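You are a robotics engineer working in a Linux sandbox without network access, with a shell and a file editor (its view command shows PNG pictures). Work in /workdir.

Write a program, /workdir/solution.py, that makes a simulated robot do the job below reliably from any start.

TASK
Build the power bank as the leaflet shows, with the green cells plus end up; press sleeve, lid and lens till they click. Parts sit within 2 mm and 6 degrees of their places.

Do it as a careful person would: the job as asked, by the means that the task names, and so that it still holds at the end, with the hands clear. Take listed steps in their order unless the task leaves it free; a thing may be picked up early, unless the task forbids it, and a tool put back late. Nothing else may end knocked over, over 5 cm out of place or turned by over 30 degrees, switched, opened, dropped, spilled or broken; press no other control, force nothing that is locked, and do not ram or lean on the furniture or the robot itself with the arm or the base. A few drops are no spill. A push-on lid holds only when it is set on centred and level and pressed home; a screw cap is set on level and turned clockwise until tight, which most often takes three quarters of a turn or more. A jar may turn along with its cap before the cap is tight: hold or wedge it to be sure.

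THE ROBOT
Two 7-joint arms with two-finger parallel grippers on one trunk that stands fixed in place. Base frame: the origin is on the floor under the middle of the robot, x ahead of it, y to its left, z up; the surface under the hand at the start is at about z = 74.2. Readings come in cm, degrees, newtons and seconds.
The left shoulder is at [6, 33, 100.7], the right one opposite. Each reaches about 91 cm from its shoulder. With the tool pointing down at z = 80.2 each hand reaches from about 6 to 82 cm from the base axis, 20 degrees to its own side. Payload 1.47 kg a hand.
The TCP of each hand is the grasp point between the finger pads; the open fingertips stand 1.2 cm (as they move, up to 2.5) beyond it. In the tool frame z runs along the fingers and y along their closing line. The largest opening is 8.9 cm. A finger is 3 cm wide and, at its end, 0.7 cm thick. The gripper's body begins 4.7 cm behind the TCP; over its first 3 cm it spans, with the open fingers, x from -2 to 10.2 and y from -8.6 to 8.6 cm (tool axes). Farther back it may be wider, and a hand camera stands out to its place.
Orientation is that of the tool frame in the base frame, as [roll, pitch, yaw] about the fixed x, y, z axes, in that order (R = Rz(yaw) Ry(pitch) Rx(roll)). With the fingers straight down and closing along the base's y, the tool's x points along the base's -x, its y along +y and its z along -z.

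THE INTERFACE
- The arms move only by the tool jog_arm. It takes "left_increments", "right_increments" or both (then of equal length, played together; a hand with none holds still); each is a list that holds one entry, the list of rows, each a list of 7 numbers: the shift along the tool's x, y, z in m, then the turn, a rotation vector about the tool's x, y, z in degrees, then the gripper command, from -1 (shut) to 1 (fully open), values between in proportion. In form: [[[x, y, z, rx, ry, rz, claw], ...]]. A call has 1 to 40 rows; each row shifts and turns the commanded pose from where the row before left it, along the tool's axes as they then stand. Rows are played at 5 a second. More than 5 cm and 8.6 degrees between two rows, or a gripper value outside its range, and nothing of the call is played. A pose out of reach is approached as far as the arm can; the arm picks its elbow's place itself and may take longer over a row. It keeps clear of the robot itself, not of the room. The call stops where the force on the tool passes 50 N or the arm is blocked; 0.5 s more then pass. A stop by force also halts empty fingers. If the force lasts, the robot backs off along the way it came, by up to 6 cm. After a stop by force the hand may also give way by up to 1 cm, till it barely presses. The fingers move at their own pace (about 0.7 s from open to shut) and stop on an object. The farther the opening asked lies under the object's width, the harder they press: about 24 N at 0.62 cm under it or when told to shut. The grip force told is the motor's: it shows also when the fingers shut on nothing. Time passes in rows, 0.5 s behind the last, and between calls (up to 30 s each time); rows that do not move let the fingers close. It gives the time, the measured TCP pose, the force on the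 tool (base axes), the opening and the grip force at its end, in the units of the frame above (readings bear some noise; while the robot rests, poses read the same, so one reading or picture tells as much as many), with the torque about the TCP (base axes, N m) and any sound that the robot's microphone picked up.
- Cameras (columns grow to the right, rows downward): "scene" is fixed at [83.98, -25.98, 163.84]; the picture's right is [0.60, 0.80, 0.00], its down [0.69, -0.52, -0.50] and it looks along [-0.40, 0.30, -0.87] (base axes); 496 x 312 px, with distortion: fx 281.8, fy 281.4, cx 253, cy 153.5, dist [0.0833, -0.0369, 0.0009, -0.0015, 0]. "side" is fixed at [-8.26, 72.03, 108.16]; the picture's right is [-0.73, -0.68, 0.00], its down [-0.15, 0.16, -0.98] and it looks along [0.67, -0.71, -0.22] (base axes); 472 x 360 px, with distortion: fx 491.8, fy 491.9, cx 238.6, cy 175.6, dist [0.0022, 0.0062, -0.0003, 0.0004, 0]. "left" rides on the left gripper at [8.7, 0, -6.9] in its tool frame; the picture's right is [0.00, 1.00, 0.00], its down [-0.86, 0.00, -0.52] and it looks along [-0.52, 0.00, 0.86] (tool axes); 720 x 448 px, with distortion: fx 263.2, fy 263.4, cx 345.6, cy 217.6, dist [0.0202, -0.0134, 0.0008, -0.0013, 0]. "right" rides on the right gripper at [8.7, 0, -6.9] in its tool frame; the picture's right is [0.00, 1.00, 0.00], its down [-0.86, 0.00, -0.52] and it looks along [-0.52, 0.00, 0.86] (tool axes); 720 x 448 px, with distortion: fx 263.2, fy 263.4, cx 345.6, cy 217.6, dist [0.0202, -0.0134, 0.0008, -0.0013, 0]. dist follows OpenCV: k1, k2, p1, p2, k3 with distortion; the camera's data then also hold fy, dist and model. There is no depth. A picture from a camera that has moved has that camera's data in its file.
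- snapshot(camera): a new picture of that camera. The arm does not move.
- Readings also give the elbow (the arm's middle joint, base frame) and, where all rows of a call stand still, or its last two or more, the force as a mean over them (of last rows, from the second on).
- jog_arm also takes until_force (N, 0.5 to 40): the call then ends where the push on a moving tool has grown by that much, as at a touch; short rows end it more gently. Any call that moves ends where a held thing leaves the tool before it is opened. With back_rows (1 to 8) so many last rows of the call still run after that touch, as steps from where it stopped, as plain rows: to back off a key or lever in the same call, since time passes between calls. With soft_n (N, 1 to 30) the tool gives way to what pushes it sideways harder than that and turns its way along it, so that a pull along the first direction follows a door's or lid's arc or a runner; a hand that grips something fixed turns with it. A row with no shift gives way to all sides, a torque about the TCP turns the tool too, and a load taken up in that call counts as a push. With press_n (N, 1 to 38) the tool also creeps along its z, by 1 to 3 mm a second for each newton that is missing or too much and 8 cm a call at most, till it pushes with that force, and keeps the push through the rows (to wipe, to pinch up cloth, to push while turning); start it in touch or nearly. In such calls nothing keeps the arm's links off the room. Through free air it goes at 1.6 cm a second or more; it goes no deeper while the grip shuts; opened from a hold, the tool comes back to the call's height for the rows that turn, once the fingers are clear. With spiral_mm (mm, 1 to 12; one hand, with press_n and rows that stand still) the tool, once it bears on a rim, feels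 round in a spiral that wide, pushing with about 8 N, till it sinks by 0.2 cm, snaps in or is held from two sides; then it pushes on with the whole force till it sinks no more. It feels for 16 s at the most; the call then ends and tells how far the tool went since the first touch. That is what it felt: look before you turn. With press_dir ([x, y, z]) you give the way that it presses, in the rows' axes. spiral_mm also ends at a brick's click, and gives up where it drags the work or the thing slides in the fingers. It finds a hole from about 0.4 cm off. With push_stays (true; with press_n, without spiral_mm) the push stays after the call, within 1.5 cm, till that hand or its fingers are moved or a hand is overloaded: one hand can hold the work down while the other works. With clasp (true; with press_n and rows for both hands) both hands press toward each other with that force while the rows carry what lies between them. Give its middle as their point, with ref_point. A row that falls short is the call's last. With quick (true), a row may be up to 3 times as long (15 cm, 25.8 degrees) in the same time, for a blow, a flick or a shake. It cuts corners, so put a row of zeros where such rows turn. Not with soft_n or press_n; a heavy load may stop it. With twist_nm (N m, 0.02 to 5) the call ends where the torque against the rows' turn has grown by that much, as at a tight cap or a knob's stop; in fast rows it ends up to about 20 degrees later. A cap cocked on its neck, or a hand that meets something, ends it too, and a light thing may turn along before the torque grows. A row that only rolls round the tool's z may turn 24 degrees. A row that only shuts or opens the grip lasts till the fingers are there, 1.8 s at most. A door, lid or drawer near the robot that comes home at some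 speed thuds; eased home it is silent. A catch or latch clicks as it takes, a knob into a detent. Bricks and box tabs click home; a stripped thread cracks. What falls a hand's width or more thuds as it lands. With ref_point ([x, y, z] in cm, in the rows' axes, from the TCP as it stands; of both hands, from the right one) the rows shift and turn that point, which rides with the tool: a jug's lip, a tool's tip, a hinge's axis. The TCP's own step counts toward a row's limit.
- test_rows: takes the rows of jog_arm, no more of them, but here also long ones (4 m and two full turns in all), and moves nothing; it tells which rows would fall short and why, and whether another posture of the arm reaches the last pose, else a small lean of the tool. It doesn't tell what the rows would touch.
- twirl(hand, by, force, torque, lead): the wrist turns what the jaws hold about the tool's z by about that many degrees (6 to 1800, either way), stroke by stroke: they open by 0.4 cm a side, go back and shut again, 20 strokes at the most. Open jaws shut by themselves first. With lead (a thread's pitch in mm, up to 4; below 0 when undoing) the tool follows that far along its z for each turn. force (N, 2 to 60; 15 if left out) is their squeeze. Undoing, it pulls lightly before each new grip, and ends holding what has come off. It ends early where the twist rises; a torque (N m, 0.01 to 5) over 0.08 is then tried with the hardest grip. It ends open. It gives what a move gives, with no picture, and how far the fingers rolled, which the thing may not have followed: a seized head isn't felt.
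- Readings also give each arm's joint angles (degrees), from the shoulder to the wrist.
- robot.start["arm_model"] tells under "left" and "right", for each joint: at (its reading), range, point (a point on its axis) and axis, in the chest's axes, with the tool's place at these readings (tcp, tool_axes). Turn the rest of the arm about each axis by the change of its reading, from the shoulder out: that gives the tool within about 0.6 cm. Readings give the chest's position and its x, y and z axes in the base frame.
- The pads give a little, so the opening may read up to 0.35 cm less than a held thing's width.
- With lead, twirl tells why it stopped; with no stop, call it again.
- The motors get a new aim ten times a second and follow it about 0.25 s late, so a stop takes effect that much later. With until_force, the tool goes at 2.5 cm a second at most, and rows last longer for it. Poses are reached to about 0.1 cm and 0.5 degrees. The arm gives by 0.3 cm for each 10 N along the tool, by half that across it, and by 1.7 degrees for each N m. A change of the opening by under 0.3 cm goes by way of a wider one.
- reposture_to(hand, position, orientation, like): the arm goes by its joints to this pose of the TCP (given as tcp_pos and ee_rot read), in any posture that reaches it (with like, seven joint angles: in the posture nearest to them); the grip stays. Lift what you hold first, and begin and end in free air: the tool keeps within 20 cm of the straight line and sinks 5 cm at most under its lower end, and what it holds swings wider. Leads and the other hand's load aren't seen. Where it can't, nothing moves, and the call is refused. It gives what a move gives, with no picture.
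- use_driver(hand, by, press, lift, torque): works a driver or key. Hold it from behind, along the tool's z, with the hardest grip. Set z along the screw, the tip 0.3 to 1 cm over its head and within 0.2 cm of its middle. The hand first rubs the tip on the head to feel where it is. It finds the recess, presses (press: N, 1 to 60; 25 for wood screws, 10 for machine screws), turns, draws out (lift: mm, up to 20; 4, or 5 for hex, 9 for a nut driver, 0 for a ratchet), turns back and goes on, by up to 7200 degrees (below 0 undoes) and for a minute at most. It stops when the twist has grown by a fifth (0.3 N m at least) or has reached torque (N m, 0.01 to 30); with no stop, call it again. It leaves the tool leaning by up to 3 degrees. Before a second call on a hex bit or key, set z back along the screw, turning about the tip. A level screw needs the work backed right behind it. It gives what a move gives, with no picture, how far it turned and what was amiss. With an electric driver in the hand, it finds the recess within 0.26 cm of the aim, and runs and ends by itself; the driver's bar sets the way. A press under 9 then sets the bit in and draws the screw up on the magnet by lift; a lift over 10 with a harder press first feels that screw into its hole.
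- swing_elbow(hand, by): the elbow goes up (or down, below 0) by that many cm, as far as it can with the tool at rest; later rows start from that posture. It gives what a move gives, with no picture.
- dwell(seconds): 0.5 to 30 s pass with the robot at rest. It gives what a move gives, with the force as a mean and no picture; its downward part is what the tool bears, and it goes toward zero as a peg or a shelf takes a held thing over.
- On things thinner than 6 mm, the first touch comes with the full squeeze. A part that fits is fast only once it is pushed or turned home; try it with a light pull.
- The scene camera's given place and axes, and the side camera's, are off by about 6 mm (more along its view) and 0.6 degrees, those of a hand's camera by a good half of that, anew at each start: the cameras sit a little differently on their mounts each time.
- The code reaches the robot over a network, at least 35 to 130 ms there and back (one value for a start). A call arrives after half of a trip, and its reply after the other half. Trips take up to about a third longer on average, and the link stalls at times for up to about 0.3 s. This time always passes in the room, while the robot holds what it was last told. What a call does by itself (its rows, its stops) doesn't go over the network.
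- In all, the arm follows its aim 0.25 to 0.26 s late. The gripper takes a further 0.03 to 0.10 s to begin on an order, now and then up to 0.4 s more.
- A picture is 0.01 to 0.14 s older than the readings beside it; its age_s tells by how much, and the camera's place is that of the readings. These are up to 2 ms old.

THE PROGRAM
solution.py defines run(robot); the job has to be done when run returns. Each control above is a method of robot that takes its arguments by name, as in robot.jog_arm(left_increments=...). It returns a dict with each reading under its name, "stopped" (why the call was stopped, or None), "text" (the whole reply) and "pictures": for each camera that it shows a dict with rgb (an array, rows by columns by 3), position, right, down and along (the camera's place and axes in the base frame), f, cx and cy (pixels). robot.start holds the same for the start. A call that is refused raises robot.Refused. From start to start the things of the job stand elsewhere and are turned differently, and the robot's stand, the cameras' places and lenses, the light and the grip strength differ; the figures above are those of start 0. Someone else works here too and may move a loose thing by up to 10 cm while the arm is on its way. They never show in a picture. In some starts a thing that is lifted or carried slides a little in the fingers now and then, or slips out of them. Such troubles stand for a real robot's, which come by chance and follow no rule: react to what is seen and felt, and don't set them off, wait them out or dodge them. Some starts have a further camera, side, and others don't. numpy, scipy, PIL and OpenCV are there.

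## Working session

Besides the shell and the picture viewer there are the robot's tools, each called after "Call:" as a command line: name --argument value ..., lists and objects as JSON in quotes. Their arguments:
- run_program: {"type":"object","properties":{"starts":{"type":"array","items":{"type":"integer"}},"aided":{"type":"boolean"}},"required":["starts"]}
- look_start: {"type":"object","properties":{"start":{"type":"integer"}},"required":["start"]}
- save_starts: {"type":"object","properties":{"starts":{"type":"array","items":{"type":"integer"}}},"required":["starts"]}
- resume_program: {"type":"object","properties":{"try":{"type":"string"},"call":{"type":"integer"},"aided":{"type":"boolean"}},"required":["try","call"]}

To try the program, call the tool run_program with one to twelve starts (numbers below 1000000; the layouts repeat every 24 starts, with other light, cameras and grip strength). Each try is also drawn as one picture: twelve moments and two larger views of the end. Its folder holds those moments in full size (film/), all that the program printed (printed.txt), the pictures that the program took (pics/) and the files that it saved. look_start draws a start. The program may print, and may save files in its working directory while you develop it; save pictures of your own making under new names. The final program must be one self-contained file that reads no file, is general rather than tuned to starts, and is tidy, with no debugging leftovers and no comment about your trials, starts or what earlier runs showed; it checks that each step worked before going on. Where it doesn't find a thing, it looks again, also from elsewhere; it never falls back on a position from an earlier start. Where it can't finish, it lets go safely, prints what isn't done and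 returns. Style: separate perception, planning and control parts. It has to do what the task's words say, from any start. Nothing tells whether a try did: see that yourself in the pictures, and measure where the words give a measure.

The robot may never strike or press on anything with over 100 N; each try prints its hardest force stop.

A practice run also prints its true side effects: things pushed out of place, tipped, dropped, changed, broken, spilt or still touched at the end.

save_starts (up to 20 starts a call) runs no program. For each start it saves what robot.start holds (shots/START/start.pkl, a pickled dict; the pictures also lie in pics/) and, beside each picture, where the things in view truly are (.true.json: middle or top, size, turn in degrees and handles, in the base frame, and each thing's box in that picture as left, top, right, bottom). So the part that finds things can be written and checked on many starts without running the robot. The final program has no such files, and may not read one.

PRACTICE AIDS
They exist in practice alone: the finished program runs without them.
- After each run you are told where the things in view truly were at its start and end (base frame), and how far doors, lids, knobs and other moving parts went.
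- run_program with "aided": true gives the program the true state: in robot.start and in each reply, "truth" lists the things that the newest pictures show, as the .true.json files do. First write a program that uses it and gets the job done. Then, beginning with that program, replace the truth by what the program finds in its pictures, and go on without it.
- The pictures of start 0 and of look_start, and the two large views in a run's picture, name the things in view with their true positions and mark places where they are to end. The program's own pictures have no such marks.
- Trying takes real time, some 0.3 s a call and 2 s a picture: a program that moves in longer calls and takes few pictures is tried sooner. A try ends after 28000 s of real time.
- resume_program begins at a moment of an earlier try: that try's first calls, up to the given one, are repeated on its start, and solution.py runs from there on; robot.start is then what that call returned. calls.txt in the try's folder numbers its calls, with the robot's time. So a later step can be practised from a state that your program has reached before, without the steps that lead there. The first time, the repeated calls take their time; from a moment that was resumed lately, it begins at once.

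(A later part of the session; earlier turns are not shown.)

Call:
run_program --starts '[7,8,13,14,15,17,18,2]' --aided true

```text
start 7: the program ran to its end; ended at 678 s after 472 calls; force stops 0; side effects: none; picture: runs/021_start7/film.png
truly, at the start (base frame, cm): power bank foot middle [45.0, 16.6, 76.0], turned -121.0 degrees; green cell middle [38.8, 26.2, 77.4], turned 153.0 degrees; green cell middle [54.1, 17.9, 77.9], turned -90.0 degrees; green cell middle [39.1, -3.4, 77.4], turned 180.0 degrees; green cell middle [65.0, 19.7, 77.4], turned -25.0 degrees; green cell middle [66.9, -3.2, 77.4], turned -83.0 degrees; green cell middle [60.2, 2.2, 77.4], turned 105.0 degrees; yellow contact cap middle [41.3, -20.6, 74.9], turned -27.0 degrees; green charger board middle [45.7, -11.0, 74.8], turned -10.0 degrees; blue sleeve middle [62.0, -35.5, 78.0], turned 138.0 degrees; white top lid middle [58.9, -8.6, 74.7], turned -95.0 degrees; orange torch lens middle [46.3, -5.4, 74.9], turned 142.0 degrees; rusty cell middle [54.1, 13.1, 77.9], turned -90.0 degrees; rusty cell middle [58.9, 17.9, 77.9], turned -90.0 degrees; cell rack middle [56.5, 15.5, 75.3], turned -90.0 degrees; cross screwdriver middle [54.5, 35.0, 75.5], turned 0.0 degrees
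truly, at the end (base frame, cm): power bank foot middle [43.6, 6.5, 76.0], turned -89.0 degrees; green cell middle [42.5, 8.7, 78.2], turned -40.0 degrees; green cell middle [44.7, 6.5, 78.2], turned 135.0 degrees; green cell middle [44.7, 8.7, 78.2], turned -14.0 degrees; green cell middle [42.6, 6.5, 78.2], turned 135.0 degrees; green cell middle [42.6, 4.3, 78.2], turned 88.0 degrees; green cell middle [44.7, 4.4, 78.2], turned -104.0 degrees; yellow contact cap middle [43.6, 6.5, 81.4], turned 91.0 degrees; green charger board middle [43.6, 6.6, 82.4], turned -89.0 degrees; blue sleeve middle [43.6, 6.5, 78.9], turned -89.0 degrees; white top lid middle [43.6, 6.5, 82.9], turned -89.0 degrees; orange torch lens middle [44.4, 6.5, 83.6], turned 103.0 degrees; parts stand middle [48.5, -30.0, 74.8], turned -90.0 degrees; cross screwdriver middle [54.5, 35.0, 75.5], turned 0.0 degrees; blue face plate middle [54.5, 47.0, 74.6], turned 0.0 degrees; rusty cell middle [58.9, 17.9, 77.9], turned -90.0 degrees
The power bank is built.

start 8: the program ran to its end; ended at 1584 s after 936 calls; force stops 0; side effects: none; picture: runs/021_start8/film.png
truly, at the start (base frame, cm): power bank foot middle [70.7, 23.8, 76.0], turned -35.0 degrees; green cell middle [45.9, 28.5, 77.4], turned 103.0 degrees; green cell middle [49.6, 37.5, 77.4], turned 180.0 degrees; green cell middle [59.3, 6.9, 77.4], turned 17.0 degrees; green cell middle [71.6, 42.7, 74.9], turned 2.0 degrees; green cell middle [69.6, 14.5, 77.4], turned -71.0 degrees; green cell middle [64.8, 7.2, 77.4], turned 121.0 degrees; yellow contact cap middle [47.0, -5.8, 74.9], turned 104.0 degrees; green charger board middle [50.1, -5.2, 75.9], turned -165.0 degrees; blue sleeve middle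 [64.8, -6.4, 78.0], turned 131.0 degrees; white top lid middle [71.9, 6.0, 74.7], turned -115.0 degrees; orange torch lens middle [41.2, 2.6, 74.9], turned 124.0 degrees; plate screw middle [43.0, 80.0, 75.6], turned -90.0 degrees; parts stand middle [48.5, -20.0, 74.8], turned -90.0 degrees; screw rack middle [43.0, 84.5, 74.6], turned -90.0 degrees; blue face plate middle [54.5, 57.0, 74.6], turned 0.0 degrees
truly, at the end (base frame, cm): power bank foot middle [49.7, 7.8, 76.0], turned -91.0 degrees; green cell middle [50.8, 5.6, 78.2], turned -105.0 degrees; green cell middle [48.6, 7.8, 78.2], turned -44.0 degrees; green cell middle [50.9, 9.9, 78.2], turned -170.0 degrees; green cell middle [48.5, 5.5, 78.2], turned 42.0 degrees; green cell middle [48.6, 10.0, 78.2], turned 72.0 degrees; green cell middle [50.8, 7.8, 78.2], turned -95.0 degrees; yellow contact cap middle [49.7, 7.8, 81.4], turned -91.0 degrees; green charger board middle [49.7, 7.7, 82.4], turned -91.0 degrees; blue sleeve middle [49.7, 7.8, 78.9], turned -91.0 degrees; white top lid middle [49.7, 7.8, 82.9], turned -91.0 degrees; orange torch lens middle [50.5, 7.7, 83.6], turned 134.0 degrees; parts stand middle [48.5, -20.0, 74.8], turned -90.0 degrees; cross screwdriver middle [54.5, 45.0, 75.5], turned 0.0 degrees; rusty cell middle [54.1, 23.1, 77.9], turned -90.0 degrees; rusty cell middle [58.9, 27.9, 77.9], turned -90.0 degrees
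Looking again, as the foot has left the fingers.
Looking again, as the green cell does not show where it should be.
Looking again, as the green cell has left the fingers.
Looking again, as the board does not sit in its place.
The power bank is built.

start 13: the program ran to its end; ended at 853 s after 519 calls; force stops 0; side effects: none; picture: runs/021_start13/film.png
truly, at the start (base frame, cm): power bank foot middle [48.6, 3.1, 76.0], turned -98.0 degrees; green cell middle [47.7, 17.2, 77.4], turned -115.0 degrees; green cell middle [57.1, 27.9, 77.9], turned -99.0 degrees; green cell middle [40.5, -16.5, 77.4], turned -110.0 degrees; green cell middle [73.0, 19.0, 77.4], turned -34.0 degrees; green cell middle [61.1, 22.4, 77.9], turned -99.0 degrees; green cell middle [61.8, 4.3, 77.4], turned 12.0 degrees; yellow contact cap middle [39.1, -27.6, 74.9], turned 55.0 degrees; green charger board middle [62.3, -18.8, 74.8], turned 154.0 degrees; blue sleeve middle [40.0, -4.3, 78.0], turned 75.0 degrees; white top lid middle [59.5, -3.5, 74.7], turned 25.0 degrees; orange torch lens middle [65.0, 11.2, 74.9], turned 25.0 degrees; parts stand middle [48.5, -25.0, 74.8], turned -90.0 degrees; rusty cell middle [56.4, 23.2, 77.9], turned -99.0 degrees; rusty cell middle [61.9, 27.2, 77.9], turned -99.0 degrees; cell rack middle [59.1, 25.2, 75.3], turned -99.0 degrees
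truly, at the end (base frame, cm): power bank foot middle [48.7, 3.2, 76.0], turned -97.0 degrees; green cell middle [49.8, 3.1, 78.2], turned 6.0 degrees; green cell middle [47.6, 3.4, 78.2], turned -58.0 degrees; green cell middle [49.5, 0.9, 78.2], turned 37.0 degrees; green cell middle [47.3, 1.1, 78.2], turned 123.0 degrees; green cell middle [47.9, 5.6, 78.2], turned 123.0 degrees; green cell middle [50.1, 5.2, 78.2], turned 148.0 degrees; yellow contact cap middle [48.7, 3.2, 81.4], turned -98.0 degrees; green charger board middle [48.7, 3.2, 82.4], turned -98.0 degrees; blue sleeve middle [48.7, 3.2, 78.9], turned -97.0 degrees; white top lid middle [48.7, 3.2, 82.9], turned -97.0 degrees; orange torch lens middle [49.5, 3.1, 83.6], turned -177.0 degrees; parts stand middle [48.5, -25.0, 74.8], turned -90.0 degrees; cross screwdriver middle [54.5, 40.0, 75.5], turned 0.0 degrees; rusty cell middle [56.4, 23.2, 77.9], turned -99.0 degrees; blue face plate middle [54.5, 52.0, 74.6], turned 0.0 degrees
The power bank is built.

start 14: the program ran to its end; ended at 1968 s after 1140 calls; force stops 0; side effects: none; picture: runs/021_start14/film.png
truly, at the start (base frame, cm): power bank foot middle [54.0, -4.2, 76.0], turned -29.0 degrees; green cell middle [45.4, 25.5, 77.4], turned 130.0 degrees; green cell middle [53.1, 14.7, 77.9], turned -84.0 degrees; green cell middle [45.0, 8.6, 77.4], turned 29.0 degrees; green cell middle [67.2, 21.4, 77.4], turned -30.0 degrees; green cell middle [65.5, 14.5, 77.4], turned 76.0 degrees; green cell middle [67.9, 0.7, 77.4], turned -29.0 degrees; yellow contact cap middle [72.3, -28.6, 74.9], turned -96.0 degrees; green charger board middle [48.9, -33.1, 75.1], turned 50.0 degrees; blue sleeve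 middle [42.8, -1.3, 78.0], turned 137.0 degrees; white top lid middle [61.9, -19.1, 74.7], turned 179.0 degrees; orange torch lens middle [56.1, -13.4, 74.9], turned 8.0 degrees; rusty cell middle [53.6, 9.9, 77.9], turned -84.0 degrees; rusty cell middle [57.9, 15.2, 77.9], turned -84.0 degrees; cell rack middle [55.7, 12.5, 75.3], turned -84.0 degrees; cross screwdriver middle [54.5, 35.0, 75.5], turned 0.0 degrees
truly, at the end (base frame, cm): power bank foot middle [44.2, -15.4, 76.0], turned -91.0 degrees; green cell middle [45.3, -15.4, 78.2], turned -76.0 degrees; green cell middle [43.1, -13.2, 78.2], turned -47.0 degrees; green cell middle [45.3, -13.2, 78.2], turned 14.0 degrees; green cell middle [43.1, -15.4, 78.2], turned 43.0 degrees; green cell middle [45.3, -17.7, 78.2], turned -76.0 degrees; green cell middle [43.1, -17.6, 78.2], turned 134.0 degrees; yellow contact cap middle [44.2, -15.4, 81.4], turned 89.0 degrees; green charger board middle [44.2, -15.5, 82.4], turned -91.0 degrees; blue sleeve middle [44.2, -15.4, 78.9], turned -91.0 degrees; white top lid middle [44.2, -15.4, 82.9], turned -92.0 degrees; orange torch lens middle [45.1, -15.5, 83.6], turned 174.0 degrees; parts stand middle [44.5, -31.9, 74.8], turned -125.0 degrees; cross screwdriver middle [54.5, 35.0, 75.5], turned 0.0 degrees; blue face plate middle [54.5, 47.0, 74.6], turned 0.0 degrees; rusty cell middle [57.9, 15.2, 77.9], turned -84.0 degrees
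Looking again, as the hand did not get where it was sent.
Looking again, as the hand did not get where it was sent.
Looking again, as the hand did not get where it was sent.
Looking again, as the hand did not get where it was sent.
Looking again, as the hand did not get where it was sent.
Looking again, as the green cell has left the fingers.
Looking again, as the lens does not show where it should be.
The power bank is built.

start 15: the program ran to its end; ended at 1232 s after 784 calls; force stops 0; side effects: none; picture: runs/021_start15/film.png
truly, at the start (base frame, cm): power bank foot middle [70.0, -23.3, 76.0], turned -75.0 degrees; green cell middle [48.3, 33.9, 77.4], turned -69.0 degrees; green cell middle [48.0, 28.8, 77.4], turned 162.0 degrees; green cell middle [69.4, -16.0, 77.4], turned 109.0 degrees; green cell middle [77.6, 37.5, 77.4], turned 78.0 degrees; green cell middle [67.4, 11.5, 77.4], turned -108.0 degrees; green cell middle [76.4, 0.8, 77.4], turned -120.0 degrees; yellow contact cap middle [50.2, 15.7, 74.9], turned 172.0 degrees; green charger board middle [46.6, 3.8, 74.8], turned -90.0 degrees; blue sleeve middle [64.9, -2.2, 78.0], turned 10.0 degrees; white top lid middle [61.3, 7.8, 74.7], turned 102.0 degrees; orange torch lens middle [73.1, 15.5, 74.9], turned -79.0 degrees; parts stand middle [53.5, -20.0, 74.8], turned -90.0 degrees; rusty cell middle [59.1, 23.1, 77.9], turned -90.0 degrees; cell rack middle [61.5, 25.5, 75.3], turned -90.0 degrees; rusty cell middle [63.9, 27.9, 77.9], turned -90.0 degrees
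truly, at the end (base frame, cm): power bank foot middle [52.9, -7.1, 76.0], turned -91.0 degrees; green cell middle [51.9, -4.8, 78.2], turned 71.0 degrees; green cell middle [54.0, -9.3, 78.2], turned 132.0 degrees; green cell middle [54.1, -4.9, 78.2], turned -106.0 degrees; green cell middle [51.8, -9.3, 78.2], turned 162.0 degrees; green cell middle [54.0, -7.1, 78.2], turned 43.0 degrees; green cell middle [51.9, -7.0, 78.2], turned -141.0 degrees; yellow contact cap middle [52.9, -7.0, 81.4], turned -91.0 degrees; green charger board middle [52.9, -7.0, 82.4], turned -92.0 degrees; blue sleeve middle [53.0, -7.1, 78.9], turned -91.0 degrees; white top lid middle [53.0, -7.1, 82.9], turned -91.0 degrees; orange torch lens middle [53.8, -7.1, 83.6], turned -106.0 degrees; parts stand middle [53.5, -20.0, 74.8], turned -90.0 degrees; cross screwdriver middle [59.5, 45.0, 75.5], turned 0.0 degrees; rusty cell middle [59.1, 23.1, 77.9], turned -90.0 degrees; rusty cell middle [63.9, 27.9, 77.9], turned -90.0 degrees
Looking again, as the green cell has left the fingers.
Looking again, as the green cell has left the fingers.
Looking again, as the green cell has left the fingers.
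The power bank is built.

start 17: the program ran to its end; ended at 1465 s after 881 calls; force stops 0; side effects: none; picture: runs/021_start17/film.png
truly, at the start (base frame, cm): power bank foot middle [56.9, -3.4, 76.0], turned -85.0 degrees; green cell middle [45.2, 28.2, 77.4], turned 129.0 degrees; green cell middle [41.2, 16.1, 75.1], turned -96.0 degrees; green cell middle [64.2, -11.3, 77.4], turned 67.0 degrees; green cell middle [58.1, 27.7, 77.4], turned -102.0 degrees; green cell middle [70.4, 14.6, 77.4], turned 41.0 degrees; green cell middle [60.5, 5.2, 77.4], turned 147.0 degrees; yellow contact cap middle [69.5, 1.2, 74.9], turned -13.0 degrees; green charger board middle [44.6, -2.6, 74.8], turned -160.0 degrees; blue sleeve middle [59.8, -24.3, 78.0], turned -92.0 degrees; white top lid middle [74.0, -8.6, 74.7], turned 81.0 degrees; orange torch lens middle [47.5, -9.7, 74.9], turned -10.0 degrees; parts stand middle [48.5, -30.0, 74.8], turned -90.0 degrees; rusty cell middle [47.9, 11.8, 77.9], turned -88.0 degrees; rusty cell middle [52.5, 16.8, 77.9], turned -88.0 degrees; cell rack middle [50.2, 14.3, 75.3], turned -88.0 degrees
truly, at the end (base frame, cm): power bank foot middle [56.8, -3.4, 76.0], turned -85.0 degrees; green cell middle [55.7, -3.5, 78.2], turned -104.0 degrees; green cell middle [56.0, -5.7, 78.2], turned -38.0 degrees; green cell middle [57.9, -3.3, 78.2], turned -137.0 degrees; green cell middle [55.6, -1.3, 78.2], turned 51.0 degrees; green cell middle [58.1, -5.5, 78.2], turned -153.0 degrees; green cell middle [57.8, -1.1, 78.2], turned -65.0 degrees; yellow contact cap middle [56.9, -3.4, 81.4], turned 95.0 degrees; green charger board middle [56.9, -3.4, 82.4], turned -85.0 degrees; blue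 sleeve middle [56.8, -3.4, 78.9], turned -85.0 degrees; white top lid middle [57.8, -18.2, 74.7], turned -86.0 degrees; orange torch lens middle [47.5, -9.7, 74.9], turned -10.0 degrees; parts stand middle [48.5, -30.0, 74.8], turned -90.0 degrees; cross screwdriver middle [54.5, 35.0, 75.5], turned 0.0 degrees; blue face plate middle [54.5, 47.0, 74.6], turned 0.0 degrees; rusty cell middle [52.5, 16.8, 77.9], turned -88.0 degrees
Looking again, as the bank does not show where it should be.
Looking again, as the bank does not show where it should be.
Looking again, as the bank does not show where it should be.
Looking again, as the bank does not show where it should be.
Looking again, as the bank does not show where it should be.
Not built in: lid, lens.

start 18: the program ran to its end; ended at 1022 s after 638 calls; force stops 0; side effects: none; picture: runs/021_start18/film.png
truly, at the start (base frame, cm): power bank foot middle [52.1, 2.9, 76.0], turned 24.0 degrees; green cell middle [58.6, 20.0, 77.4], turned 116.0 degrees; green cell middle [58.2, 12.3, 77.4], turned 63.0 degrees; green cell middle [67.2, -5.0, 77.4], turned -85.0 degrees; green cell middle [75.6, 16.4, 77.4], turned 44.0 degrees; green cell middle [78.7, -0.2, 77.4], turned -130.0 degrees; green cell middle [73.4, -20.1, 77.4], turned 62.0 degrees; yellow contact cap middle [63.1, -18.0, 74.9], turned -10.0 degrees; green charger board middle [64.7, -19.0, 76.2], turned 115.0 degrees; blue sleeve middle [80.5, -27.5, 78.0], turned -77.0 degrees; white top lid middle [70.2, -36.6, 74.7], turned -98.0 degrees; orange torch lens middle [72.1, -14.8, 74.9], turned -128.0 degrees; rusty cell middle [64.1, 8.1, 77.9], turned -90.0 degrees; parts stand middle [58.5, -35.0, 74.8],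 turned -90.0 degrees; rusty cell middle [68.9, 12.9, 77.9], turned -90.0 degrees; cell rack middle [66.5, 10.5, 75.3], turned -90.0 degrees
truly, at the end (base frame, cm): power bank foot middle [53.4, -5.1, 76.0], turned -91.0 degrees; green cell middle [52.3, -2.8, 78.2], turned -112.0 degrees; green cell middle [54.5, -5.2, 78.2], turned -142.0 degrees; green cell middle [54.6, -2.9, 78.2], turned 70.0 degrees; green cell middle [52.3, -5.0, 78.2], turned 154.0 degrees; green cell middle [52.3, -7.3, 78.2], turned 11.0 degrees; green cell middle [54.5, -7.3, 78.2], turned -171.0 degrees; yellow contact cap middle [53.4, -5.1, 81.4], turned 89.0 degrees; green charger board middle [53.4, -5.1, 82.4], turned -91.0 degrees; blue sleeve middle [53.4, -5.1, 78.9], turned -91.0 degrees; white top lid middle [53.4, -5.1, 82.9], turned -91.0 degrees; orange torch lens middle [54.2, -5.1, 83.6], turned 26.0 degrees; parts stand middle [58.5, -35.0, 74.8], turned -90.0 degrees; cross screwdriver middle [64.5, 30.0, 75.5], turned 0.0 degrees; blue face plate middle [64.5, 42.0, 74.6], turned 0.0 degrees; screw rack middle [53.0, 69.5, 74.6], turned -90.0 degrees
Looking again, as the sleeve does not show where it should be.
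The power bank is built.

start 2: the program ran to its end; ended at 1381 s after 786 calls; force stops 0; side effects: none; picture: runs/021_start2/film.png
truly, at the start (base frame, cm): power bank foot middle [43.5, -0.6, 76.0], turned 95.0 degrees; green cell middle [41.3, 16.5, 77.4], turned -54.0 degrees; green cell middle [48.9, 18.8, 77.9], turned -86.0 degrees; green cell middle [48.8, -21.5, 77.4], turned 109.0 degrees; green cell middle [75.6, 16.1, 74.9], turned 102.0 degrees; green cell middle [59.6, 18.0, 77.4], turned 179.0 degrees; green cell middle [68.1, -6.3, 77.4], turned -88.0 degrees; yellow contact cap middle [37.9, -16.7, 74.9], turned -100.0 degrees; green charger board middle [61.3, -15.3, 74.8], turned 71.0 degrees; blue sleeve middle [58.2, -0.2, 78.0], turned 46.0 degrees; white top lid middle [35.3, -28.7, 74.7], turned 78.0 degrees; orange torch lens middle [64.3, -32.2, 74.9], turned -63.0 degrees; parts stand middle [43.5, -30.0, 74.8], turned -90.0 degrees; rusty cell middle [49.2, 14.0, 77.9], turned -86.0 degrees; rusty cell middle [53.7, 19.1, 77.9], turned -86.0 degrees; cell rack middle [51.4, 16.6, 75.3], turned -86.0 degrees
truly, at the end (base frame, cm): power bank foot middle [44.6, -2.9, 76.0], turned -87.0 degrees; green cell middle [45.7, -2.8, 78.2], turned 80.0 degrees; green cell middle [45.8, -5.1, 78.2], turned -136.0 degrees; green cell middle [45.6, -0.7, 78.2], turned -162.0 degrees; green cell middle [43.7, -5.1, 78.2], turned -40.0 degrees; green cell middle [43.6, -2.9, 78.2], turned -44.0 degrees; green cell middle [43.5, -0.8, 78.2], turned 78.0 degrees; yellow contact cap middle [44.6, -2.9, 81.4], turned 93.0 degrees; green charger board middle [44.6, -2.9, 82.4], turned -87.0 degrees; blue sleeve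 middle [44.6, -2.9, 78.9], turned -87.0 degrees; white top lid middle [44.7, -2.9, 82.9], turned -87.0 degrees; orange torch lens middle [45.5, -2.8, 83.6], turned 128.0 degrees; parts stand middle [43.5, -30.0, 74.8], turned -90.0 degrees; cross screwdriver middle [49.5, 35.0, 75.5], turned 0.0 degrees; blue face plate middle [49.5, 47.0, 74.6], turned 0.0 degrees; rusty cell middle [53.7, 19.1, 77.9], turned -86.0 degrees
Looking again, as the foot has left the fingers.
Looking again, as the green cell has left the fingers.
Looking again, as the green cell has left the fingers.
The power bank is built.
```

```bash
cd /workdir; cat src/a_base.py src/b_hand.py src/f_find.py src/g_scene.py
```

```text
"""Builds the power bank of the leaflet: foot, six green cells, cap, board, sleeve, lid, lens.

The file has five parts: geometry, the shapes of the things, perception, planning and control.
Lengths are in cm and angles in degrees. A pose is a 4 x 4 matrix, in the base frame unless
its name says otherwise. A part's own frame lies in the middle of its underside, with x along
its long side and its front towards -y.
"""
import copy
import functools
import itertools
from dataclasses import dataclass, field, replace

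import cv2
import numpy as np
from scipy import ndimage
from scipy.spatial import ConvexHull
from scipy.spatial.transform import Rotation

# ======================================================================================
# Geometry
# ======================================================================================

GROUND = 74.2
BARE_TABLE = GROUND - 0.2
X, Y, Z = np.eye(3)


def shift(x=0.0, y=0.0, z=0.0):
    pose = np.eye(4)
    pose[:3, 3] = x, y, z
    return pose


def turn(axis, degrees):
    pose = np.eye(4)
    pose[:3, :3] = Rotation.from_rotvec(np.multiply(axis, degrees), degrees=True).as_matrix()
    return pose


def motion(steps):
    """The poses for rows of three shifts and a rotation vector in degrees."""
    steps = np.asarray(steps, float)
    poses = np.zeros(steps.shape[:-1] + (4, 4))
    poses[..., :3, :3] = Rotation.from_rotvec(steps[..., 3:], degrees=True).as_matrix()
    poses[..., :3, 3] = steps[..., :3]
    poses[..., 3, 3] = 1
    return poses


def step_of(pose):
    """The inverse of motion() for one pose."""
    return np.r_[pose[:3, 3], Rotation.from_matrix(pose[:3, :3]).as_rotvec(degrees=True)]


def inverse(pose):
    return np.linalg.inv(pose)


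def place(pose, points):
    """Points of the pose's frame in the outer frame; many poses give many sets of points."""
    return np.asarray(points) @ np.swapaxes(pose[..., :3, :3], -1, -2) + \
        (pose[..., None, :3, 3] if pose.ndim > 2 else pose[:3, 3])


def unit(vectors):
    vectors = np.asarray(vectors, float)
    return vectors / np.maximum(np.linalg.norm(vectors, axis=-1, keepdims=True), 1e-9)


def wrap(degrees):
    return (degrees + 180) % 360 - 180


def yaw_of(pose):
    return np.degrees(np.arctan2(pose[1, 0], pose[0, 0]))


def tilt_of(pose):
    return np.degrees(np.arccos(np.clip(pose[2, 2], -1, 1)))


def apart(a, b):
    """The distance of two poses as seen from above."""
    return float(np.linalg.norm(a[:2, 3] - b[:2, 3]))


def angle_between(a, b):
    return float(np.linalg.norm(step_of(inverse(a) @ b)[3:]))


def untwisted(pose, like):
    """The pose turned about its own z, to come as near as it can to another."""
    seen = like[:3, :3].T @ pose[:3, :3]
    return pose @ turn(Z, np.degrees(np.arctan2(seen[0, 1] - seen[1, 0], seen[0, 0] + seen[1, 1])))


def upon(face):
    """The turn that takes z into another direction."""
    axis = np.cross(Z, face)
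    return turn(unit(axis) if axis.any() else X, np.degrees(np.arccos(np.clip(face[2], -1, 1))))


def standing(x, y, z, yaw=0.0):
    return shift(x, y, z) @ turn(Z, yaw)


def pointing_down(x, y, z, yaw, pitch=0.0, roll=0.0):
    """A tool pose. At yaw 0 the camera is on the robot's side; pitch lowers the camera."""
    return standing(x, y, z, yaw) @ turn(Y, -pitch) @ turn(X, roll) @ np.diag([-1.0, 1, -1, 1])


def grid(*axes):
    return np.stack(np.meshgrid(*axes, indexing="ij"), -1)


def ramp(values, zero, one):
    return np.clip((values - zero) / (one - zero), 0, 1)


# ======================================================================================
# Shapes
# ======================================================================================

WIDE = 8.9
PAD = 1.5


def fingertip(opening):
    """How far the fingertips stand beyond the TCP: they swing on links as they open."""
    return np.sqrt(5.5 ** 2 - (opening / 2 - 0.885) ** 2) - 3.0


def block(near, far, spacing):
    """Points on the skin of a solid between two rectangles (x0, x1, y0, y1, z)."""
    near, far = np.array(near, float), np.array(far, float)
    spans = [max(r[1] - r[0] for r in (near, far)), max(r[3] - r[2] for r in (near, far)),
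             np.abs(far - near).max()]
    shares = grid(*(np.linspace(0, 1, int(np.ceil(span / spacing)) + 1) for span in spans))
    shares = shares[((shares == 0) | (shares == 1)).any(-1)]
    r = near + shares[:, 2:] * (far - near)
    return np.c_[r[:, 0] + shares[:, 0] * (r[:, 1] - r[:, 0]),
                 r[:, 2] + shares[:, 1] * (r[:, 3] - r[:, 2]), r[:, 4]]


def finger_pieces(opening):
    """Both fingers with their links, as convex clouds of points in the tool frame."""
    y, tip = opening / 2, fingertip(opening)
    out, back = 5.5 + 0.37 * opening, -3.6 - 0.33 * opening
    one = [block((-PAD, PAD, y, y + 0.7, tip), (-PAD, PAD, y, y + 0.8, tip - 4.6), 0.5),
           block((-0.9, 0.9, y + 0.7, y + 1.4, tip - 0.9),
                 (-0.9, 0.9, y + 0.7, y + 1.4, tip - 4.6), 0.7),
           block((-1.45, 1.45, y + 0.2, y + 1.7, tip - 4.0),
                 (-1.45, 1.45, min(y, 3.0), out, back), 0.9),
           block((-0.8, 0.8, 4.0, out, back), (-0.8, 0.8, 4.0, 5.5, back - 3), 1.0)]
    return one + [piece * [1, -1, 1] for piece in one]


PALM = block((-2.0, 2.6, -4.6, 4.6, -4.4), (-2.3, 3.1, -5.4, 5.4, -6.0), 1.0)
HAND_BACK = np.vstack([
    block((-2.3, 3.1, -5.4, 5.4, -6.0), (-3.8, 3.9, -4.8, 4.8, -17.0), 1.3),
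    block((-5.7, -3.2, -1.8, 1.8, -7.7), (-5.7, -3.2, -1.8, 1.8, -12.5), 1.0),
    block((7.4, 11.2, -1.6, 1.6, -6.0), (7.4, 11.2, -1.6, 1.6, -10.0), 1.0),
    block((7.0, 8.5, -0.6, 0.6, -8.2), (3.5, 4.5, -0.6, 0.6, -11.5), 1.0),
    block((-5.0, 5.0, -5.0, 5.0, -17.0), (-9.0, 9.0, -9.0, 9.0, -27.0), 2.5)])



@dataclass(eq=False)
class Thing:
    """A part at its pose, how well the pictures bore that out, and those still true to it."""
    shape: Shape
    pose: np.ndarray
    quality: float = 0.0
    views: list = field(default_factory=list)

    @property
    def middle(self):
        return place(self.pose, self.shape.middle)

    @property
    def cloud(self):
        return place(self.pose, self.shape.cloud)

    @property
    def hull(self):
        return place(self.pose, self.shape.hull)


def settled(shape, pose):
    """The pose set square, and onto the mat if it nearly lies on it; None if it leans."""
    up, face = pose[2, :3], shape.face_up(pose)
    if face @ up < np.cos(np.radians(7)):
        return None
    square = pose.copy()
    square[:3, :3] = pose[:3, :3] @ Rotation.align_vectors(up, face)[0].as_matrix()
    square = shift(*(place(pose, shape.middle) - place(square, shape.middle))) @ square
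    lift = place(square, shape.hull)[:, 2].min() - GROUND
    ground = 0 if lift > -0.12 else BARE_TABLE - GROUND
    return shift(z=ground - lift) @ square if lift < 0.25 else square


def judge(shape, pose, views, edges):
    """One figure for how well both the colours and the edges bear out a pose."""
    return np.sqrt(Palette(shape, pose, views).verdict(pose) * edges)


def fit(shape, pose, views):
    """The thing as it best matches the views, from a pose that is a few mm off."""
    pose, edges = match_edges(shape, match_colours(shape, pose, views, FREE), views, FREE)
    square = settled(shape, pose)
    if square is not None:
        square, square_edges = match_edges(shape, square, views, LEVEL)
        if square_edges > edges - 0.04:
            pose, edges = square, square_edges
    return Thing(shape, pose, judge(shape, pose, views, edges), views)


def remeasure(thing, views):
    """The thing as fresh views show it. Unless it has slid, its earlier views still count."""
    seen = follow(thing, views)
    if seen.quality < 0.6:
        seen = max(seen, follow(follow(thing, views, np.multiply(LEVEL, (3, 3, 1, 1, 1, 2))), views),
                   key=lambda found: found.quality)
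    plain = abs(thing.hull[:, 2].min() - GROUND) < 0.08 and \
        thing.shape.face_up(thing.pose) @ thing.pose[2, :3] > np.cos(np.radians(1))
    if not plain and thing.views and np.linalg.norm(seen.middle - thing.middle) < 0.5:
        seen = fit(thing.shape, thing.pose, views + thing.views[:4])
    return replace(seen, pose=untwisted(seen.pose, thing.pose)) if thing.shape.round else seen


def follow(thing, views, spread=LEVEL):
    """The thing as new views show it, if it has at most slid a little."""
    pose = match_colours(thing.shape, thing.pose, views, spread)
    pose, edges = match_edges(thing.shape, pose, views, spread, expected=thing.pose)
    return Thing(thing.shape, slid(thing, pose), judge(thing.shape, pose, views, edges), views)


def slid(thing, pose):
    """The thing's own pose, shifted and turned on the level till its top agrees with another."""
    top, change = np.r_[thing.middle[:2], thing.hull[:, 2].max()], pose @ inverse(thing.pose)
    return standing(*place(change, top)[:2], 0, yaw_of(change)) @ shift(*-top[:2]) @ thing.pose


def refuted(thing, view, shown=0.3, matching=0.25):
    """Whether a view shows so much of a thing's place, and next to none of its colours there."""
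    palette = Palette(thing.shape, thing.pose, [view])
    hits, tries = (row[0] for row in palette.tally(thing.pose[None]))
    return tries.sum() > shown * palette.most and hits[1:-1].sum() < matching * tries[1:-1].sum()


def search(shape, volume, views, count, hints=(), taken=()):
    """Up to so many things of one shape, the best first. `hints` are poses worth a look."""
    rough = []
    for pose in [*hints, *volume.candidates(shape, 30 // len(shape.rests) + 2 * count)]:
        near = best_views(shape, pose, views, 5)
        if len(near) > 1:
            pose = match_colours(shape, pose, near, np.multiply(FREE, 1.5), rounds=3)
            rough.append(Thing(shape, pose, Palette(shape, pose, near).verdict(pose)))
    found, tries = [], 7 + 3 * count
    for guess in sorted(rough, key=lambda thing: -thing.quality):
        sure = [thing for thing in found if thing.quality > 0.75]
        if tries and len(sure) < count and not overlap(guess, [*sure, *taken]):
            found.append(fit(shape, guess.pose, best_views(shape, guess.pose, views, 6)))
            tries -= 1
    kept = []
    for thing in sorted(found, key=lambda thing: -thing.quality):
        if thing.quality > 0.5 and not overlap(thing, [*kept, *taken]):
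            kept.append(thing)
    return kept[:count]


def overlap(thing, others):
    """Whether a thing would share its room with any of some others."""
    for other in others:
        shape = other.shape
        core = np.r_[shape.half, shape.height / 2] * (0.8 if shape.round else 1)
        inside = np.abs(place(inverse(other.pose), thing.cloud) - shape.middle) < core
        if inside.all(1).mean() > 0.06 or np.linalg.norm(thing.middle - other.middle) < 1.2:
            return True
    return False


def mark_shown(shape, pose, views):
    """Over 0 as far as the views show the white triangle on the front, under 0 as they don't."""
    patch = np.array([(0, 0, 0), (0.15, 0, 0), (-0.15, 0, 0), (0, 0, 0.15), (0, 0, -0.15)])
    points = place(pose, shape.mark + np.vstack([patch, patch + 1.7 * X, patch - 1.7 * X]))
    total = 0.0
    for view in views:
        sight = view.eye - points[0]
        pixels, facing = view.project(points), unit(sight) @ -pose[:3, 1]
        if facing > 0.2 and view.sees(pixels).all() and view.shows(points).all():
            red = sample(view.rgb, pixels)[:, 0].reshape(3, -1).mean(1) * view.gain[0] + 10
            total += np.clip(np.log(red[0] / red[1:].max()) - 0.35, -0.35, 0.35) * \
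                facing * 900 / (sight @ sight)
    return total


def face_front(thing, views):
    """Turns the pose round if the mark is on its back. Returns how sure that is."""
    turned = thing.pose @ turn(Z, 180)
    lead = mark_shown(thing.shape, thing.pose, views) - mark_shown(thing.shape, turned, views)
    if lead < 0:
        thing.pose = turned
    return abs(lead)


def print_lead(pose, views):
    """Over 0 if the cell's print runs up to the pose's top end, where its plus sign belongs."""
    angles, levels = np.radians(np.arange(0, 360, 6)), np.arange(0.45, 6.1, 0.1)
    outward = np.c_[np.cos(angles), np.sin(angles), 0 * angles]
    points = place(pose, 0.9 * outward[:, None] + np.outer(levels, Z))
    sums, weights = np.zeros((3, len(angles))), np.full(len(angles), 0.05)
    for view in views:
        pixels, sight = view.project(points), view.eye - place(pose, CELL.middle)
        light = np.log(sample(view.rgb, pixels)[..., 1] + 8.0)
        low, mid, high = light[:, :7].mean(1), light[:, 10:-10].mean(1), light[:, -7:].mean(1)
        steps = np.array([low - high, low - mid, high - mid])
        steps -= (np.roll(steps, 4, 1) + np.roll(steps, -4, 1)) / 2
        clear = view.sees(pixels) & view.shows(points.reshape(-1, 3)).reshape(light.shape)
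        facing = ndimage.minimum_filter1d(
            ramp(outward @ (unit(sight) @ pose[:3, :3]), 0.05, 0.8) * clear.all(1), 9, mode="wrap")
        weight = facing ** 2 * (25 / np.linalg.norm(sight)) ** 4
        sums, weights = sums + weight * steps, weights + weight
    across, from_low, from_high = ndimage.uniform_filter1d(sums / weights, 3, mode="wrap")
    return np.minimum(across, from_low).max() - np.minimum(-across, from_high).max()


def plus_up(cell, views):
    """Turns the pose over if the cell's plus end is its bottom. Returns how sure that is."""
    lead = print_lead(cell.pose, views)
    if lead < (-0.05 if cell.pose[2, 2] > 0.95 else 0):
        cell.pose = cell.pose @ shift(z=CELL.height) @ turn(X, 180)
    return abs(lead)


def seen_in_hand(shape, expected, view, carried):
    """Where a held part lies in the tool frame, and how well the view bears that out.

    Just gripped, it is at a known depth; once carried, it may have slid towards the fingertips.
    It is not taken to have swung between the pads unless that fits the view clearly better.
    """
    start, views, fits = view.tool @ expected, [view.shaded()], []
    pads = view.tool @ shift(z=fingertip(view.opening) - 0.6)
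    steady = (0.02, 0.04, 0.4, 0.2, 0.3, 0.2) if carried else (0.2, 0.05, 0.02, 0.2, 0.4, 0.2)
    for spread, doubt in ((steady, 0), (np.maximum(steady, (0.2, 0, 0, 0, 8, 0)), 0.15)):
        for pose in (start, match_colours(shape, start, views, spread, pads)):
            pose, edges = match_edges(shape, pose, views, spread, pads, start)
            fits.append((judge(shape, pose, views, edges) - doubt, inverse(view.tool) @ pose))
    return max(fits, key=lambda found: found[0])[::-1]


class Scene:
    """What lies where: the loose parts, the bank as far as it is built, and all the rest."""

    def __init__(self):
        self.loose, self.built, self.racks, self.doubtful = [], {}, [], []
        self.mat, self.leaflet, self.pack, self.clutter = None, None, None, np.zeros((0, 3))

    @property
    def things(self):
        return [*self.racks, *self.built.values(), *self.loose]

    @property
    def foot(self):
        return self.built[STEPS[0]]

    def missing(self):
        """The shapes of which fewer are known than the bank needs."""
        known = [thing.shape for thing in self.things]
        needed = [step.shape for step in STEPS]
        return [shape for shape in dict.fromkeys(needed) if known.count(shape) < needed.count(shape)]

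    def seat(self, step):
        """Where a step's part belongs, as told by the part that it rests on."""
        guide = self.guide(step)
        origin = STEPS[1].seat[2] * Z if guide.shape is CELL_PACK else next(
            done.seat for done, thing in self.built.items() if thing is guide)
        return guide.pose @ shift(*np.subtract(step.seat, origin))

    def guide(self, step):
        if step.shape is CAP:
            return self.pack
        shape = {CELL: FOOT, BOARD: CAP, SLEEVE: CAP, LID: SLEEVE, LENS: LID}[step.shape]
        return next(thing for thing in self.built.values() if thing.shape is shape)

    def sits(self, step, thing, rise=0.0):
        """Whether a part lies in a step's place, or at most so much too high in it."""
        seat = self.seat(step)
        x, y, z = place(inverse(seat), thing.middle) - step.shape.middle
        askew = min(angle_between(pose, thing.pose) for pose in fitting(step.shape, seat, thing.pose))
        return thing.shape is step.shape and np.hypot(x, y) < 0.35 and abs(z) < 0.2 + rise and \
            askew < 6 and tilt_of(thing.pose) < (5 if step.shape.round or rise else 1.8)

    def in_place(self, step):
        """A loose part that already lies in a step's place, pressed home or not; or None."""
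        return next((thing for thing in self.loose if self.sits(step, thing, 0.3 * step.clicks)), None)

    def add(self, step, thing):
        self.loose = [other for other in self.loose if other is not thing]
        self.built[step] = thing
        self.pack = Thing(CELL_PACK, self.foot.pose @ shift(z=STEPS[1].seat[2]))

    def move_bank(self, change):
        for thing in [*self.built.values(), self.pack]:
            thing.pose = change @ thing.pose

    def screened(self, thing, views):
        """The views, knowing of what can hide a thing; not of what only holds or encloses it."""
        blinds = [other for other in self.things if other is not thing]
        if thing.shape is not CELL and thing not in self.loose:
            order = [step.shape for step in STEPS]
            rank = order.index(CELL if thing.shape is CELL_PACK else thing.shape)
            blinds = [other for other in blinds if other not in self.built.values()
                      or order.index(other.shape) > rank
                      or other.shape is FOOT and thing.shape is CELL_PACK]
        return [view.behind(blinds) for view in views]

    def lying_on(self, thing):
        """The loose part, if any, that lies on this one."""
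        for other in self.loose:
            over = place(inverse(thing.pose), other.cloud)
            if other is not thing and other.hull[:, 2].min() > thing.hull[:, 2].min() - 0.3 and \
                    (np.abs(over[:, :2]) < thing.shape.half).all(1).mean() > 0.08 and \
                    thing.pose[2, 2] > 0.9 and other.middle[2] > thing.middle[2] + 0.2:
                return other
        return None

    def gone(self, view, near, held=None):
        """A loose part near a point that the view should show and does not, if there is one."""
        for thing in self.loose:
            if thing is not held and np.linalg.norm(thing.middle - near) < 18 and \
                    refuted(thing, self.screened(thing, [view])[0], 0.7, 0.06):
                return thing
        return None

    def read(self, views):
        """Finds everything anew."""
        self.find_parts(views)
        self.find_clutter(views)

    def find_parts(self, views):
        volume = Volume(views)
        if self.mat is None:
            self.mat = volume.mat()
            self.leaflet = find_leaflet(views, self.mat[1, 0])
        earlier, self.loose, self.doubtful = self.things, [], []
        self.racks = [follow(replace(rack, pose=standing(*rack.pose[:2, 3], GROUND, yaw_of(rack.pose))),
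                             rack.views) for rack in search(RACK, volume, views, 1)]
        if self.built:
            self.find_bank(volume, views)
        for shape in (BOARD, FOOT, SLEEVE, CAP, LID, LENS, CELL):
            steps = [step for step in STEPS if step.shape is shape and step not in self.built]
            hints = [thing.pose for thing in earlier if thing.shape is shape]
            if shape is CELL:
                hints += [rack.pose @ shift(x, y, 0.5) for rack in self.racks for x, y in RACK_HOLES]
            if self.built:
                hints += [self.foot.pose @ shift(*step.seat) for step in steps]
            behind = [view.behind(self.things) for view in views]
            taken = [thing for thing in self.built.values() if thing.shape is shape]
            taken += self.racks * (shape is not CELL)
            for thing in search(shape, volume, behind, len(steps), hints, taken) if steps else []:
                if not orient(thing, behind) or thing.quality < 0.68 or tilt_of(thing.pose) > 3:
                    self.doubtful.append(thing)
                self.loose.append(thing)

    def find_bank(self, volume, views):
        """Follows the bank to where it now stands, and strikes off what has come out of it."""
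        steps = sorted(self.built, key=lambda step: step.shape is not SLEEVE)
        mark = np.add(steps[0].seat, steps[0].shape.mark)
        shape = Shape("bank", [prism.moved(*step.seat) for step in steps
                               for prism in step.shape.prisms], mark)
        found = search(shape, volume, views, 1, [self.foot.pose])
        if not found:
            self.built = {}
            return
        face_front(found[0], views)
        self.move_bank(found[0].pose @ inverse(self.foot.pose))
        for step in sorted(self.built, key=STEPS.index)[:0:-1]:
            thing = self.built[step]
            near = best_views(thing.shape, thing.pose, self.screened(thing, views), 6)
            if follow(thing, near, SEATED).quality < 0.4:
                del self.built[step]
            elif step.shape is not CELL:
                break

    def find_clutter(self, views):
        """Points in the things that are no parts: where neither mat nor table shows.

        What lies about is taken to be no higher than it is wide.
        """
        volume = Volume([view.without(self.things) for view in views])
        mat, white = volume.votes("mat"), volume.votes("white")
        ground = volume.ground[:, :, None, :2]
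        inside = np.minimum(ground - self.mat[0], self.mat[1] - ground)
        solid = (mat < 15) & (mat + white < 30)
        solid[..., :5] |= (inside.min(-1) > 0.7) & (mat[..., :1] < 10) & (volume.count[..., :1] > 1)
        solid &= (volume.count > 1) & (inside[..., 0] > -2)
        solid &= np.cumsum(~solid, axis=2, dtype=np.uint8) < 4
        solid = ndimage.binary_opening(solid, np.ones((2, 2, 1), bool))
        across = ndimage.maximum_filter(ndimage.distance_transform_edt(solid[..., 4]), 13)
        solid &= volume.axes[2] < GROUND + np.maximum(1.8 * volume.CELL * across, 1.5)[..., None]
        self.clutter = WORKSPACE[0] + np.argwhere(solid) * volume.CELL
        for rack, (x, y) in itertools.product(self.racks, RACK_HOLES):
            cell = Thing(CELL, rack.pose @ shift(x, y, 0.5))
            if rusty(cell, views):
                self.clutter = np.vstack([self.clutter, place(cell.pose, CELL.skin)])


def fitting(shape, seat, pose):
    """The poses in which a part may lie in its seat; of a round one, that nearest to a pose."""
    if shape.round:
        return [untwisted(seat, pose)]
    return [seat, seat @ turn(Z, 180)] if shape is CAP else [seat]


def rusty(cell, views):
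    """Whether the brown ring on a rusty cell's top shows where this cell would end."""
    ring = place(cell.pose, CELL.height * Z + 0.55 * np.array([X, Y, -X, -Y]))
    brown = [COLOURS.index("yellow"), COLOURS.index("orange")]
    rates = [view.rates[view.lookup(ring)][:, brown].sum(1)
             for view in best_views(CELL, cell.pose, views, 6)]
    return not rates or np.mean(rates) > 8


def find_leaflet(views, beyond):
    """The middle of the leaflet's lower edge: the darkest thin line of its length behind the mat."""
    xs, ys = beyond + np.arange(-4, 14, 0.1), np.arange(-45, 45, 0.5)
    points = grid(xs, ys, [BARE_TABLE])[:, :, 0]
    total, weights = np.zeros((2, len(xs), len(ys)))
    for view in views:
        pixels = view.project(points)
        light = np.log(sample(view.rgb, pixels)[..., 1] + 8.0)
        dark = np.minimum(np.roll(light, 6, 0), np.roll(light, -6, 0)) - light
        weight = ndimage.minimum_filter1d(view.sees(pixels), 13, 0) * \
            (30 / np.linalg.norm(points - view.eye, axis=-1)) ** 4
        total, weights = total + weight * np.clip(dark, -0.05, 0.15), weights + weight
    dark = np.float32(total / (weights + 0.02))
    dark[xs < beyond + 0.9] = 0.03
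    found = []
    for yaw in np.arange(-10, 10.1, 0.5):
        slant = -ys * np.tan(np.radians(yaw))
        pixels = np.indices(dark.shape)[::-1].transpose(1, 2, 0) + np.outer(slant / 0.1, [0, 1])
        score = ndimage.uniform_filter1d(sample(dark, pixels), int(LEAFLET_WIDTH / 0.5), 1)
        i, j = np.unravel_index(score.argmax(), score.shape)
        found.append((score[i, j], xs[i] + slant[j] - 0.4, ys[j], BARE_TABLE, yaw))
    return standing(*max(found)[1:])


def orient(thing, views):
    """Tells a part's front from its back, or a cell's plus end. False if that is in doubt."""
    if thing.shape is CELL:
        return plus_up(thing, views) > 0.06 or thing.pose[2, 2] > 0.95
    return thing.shape.mark is None or face_front(thing, views) > 0.1
```

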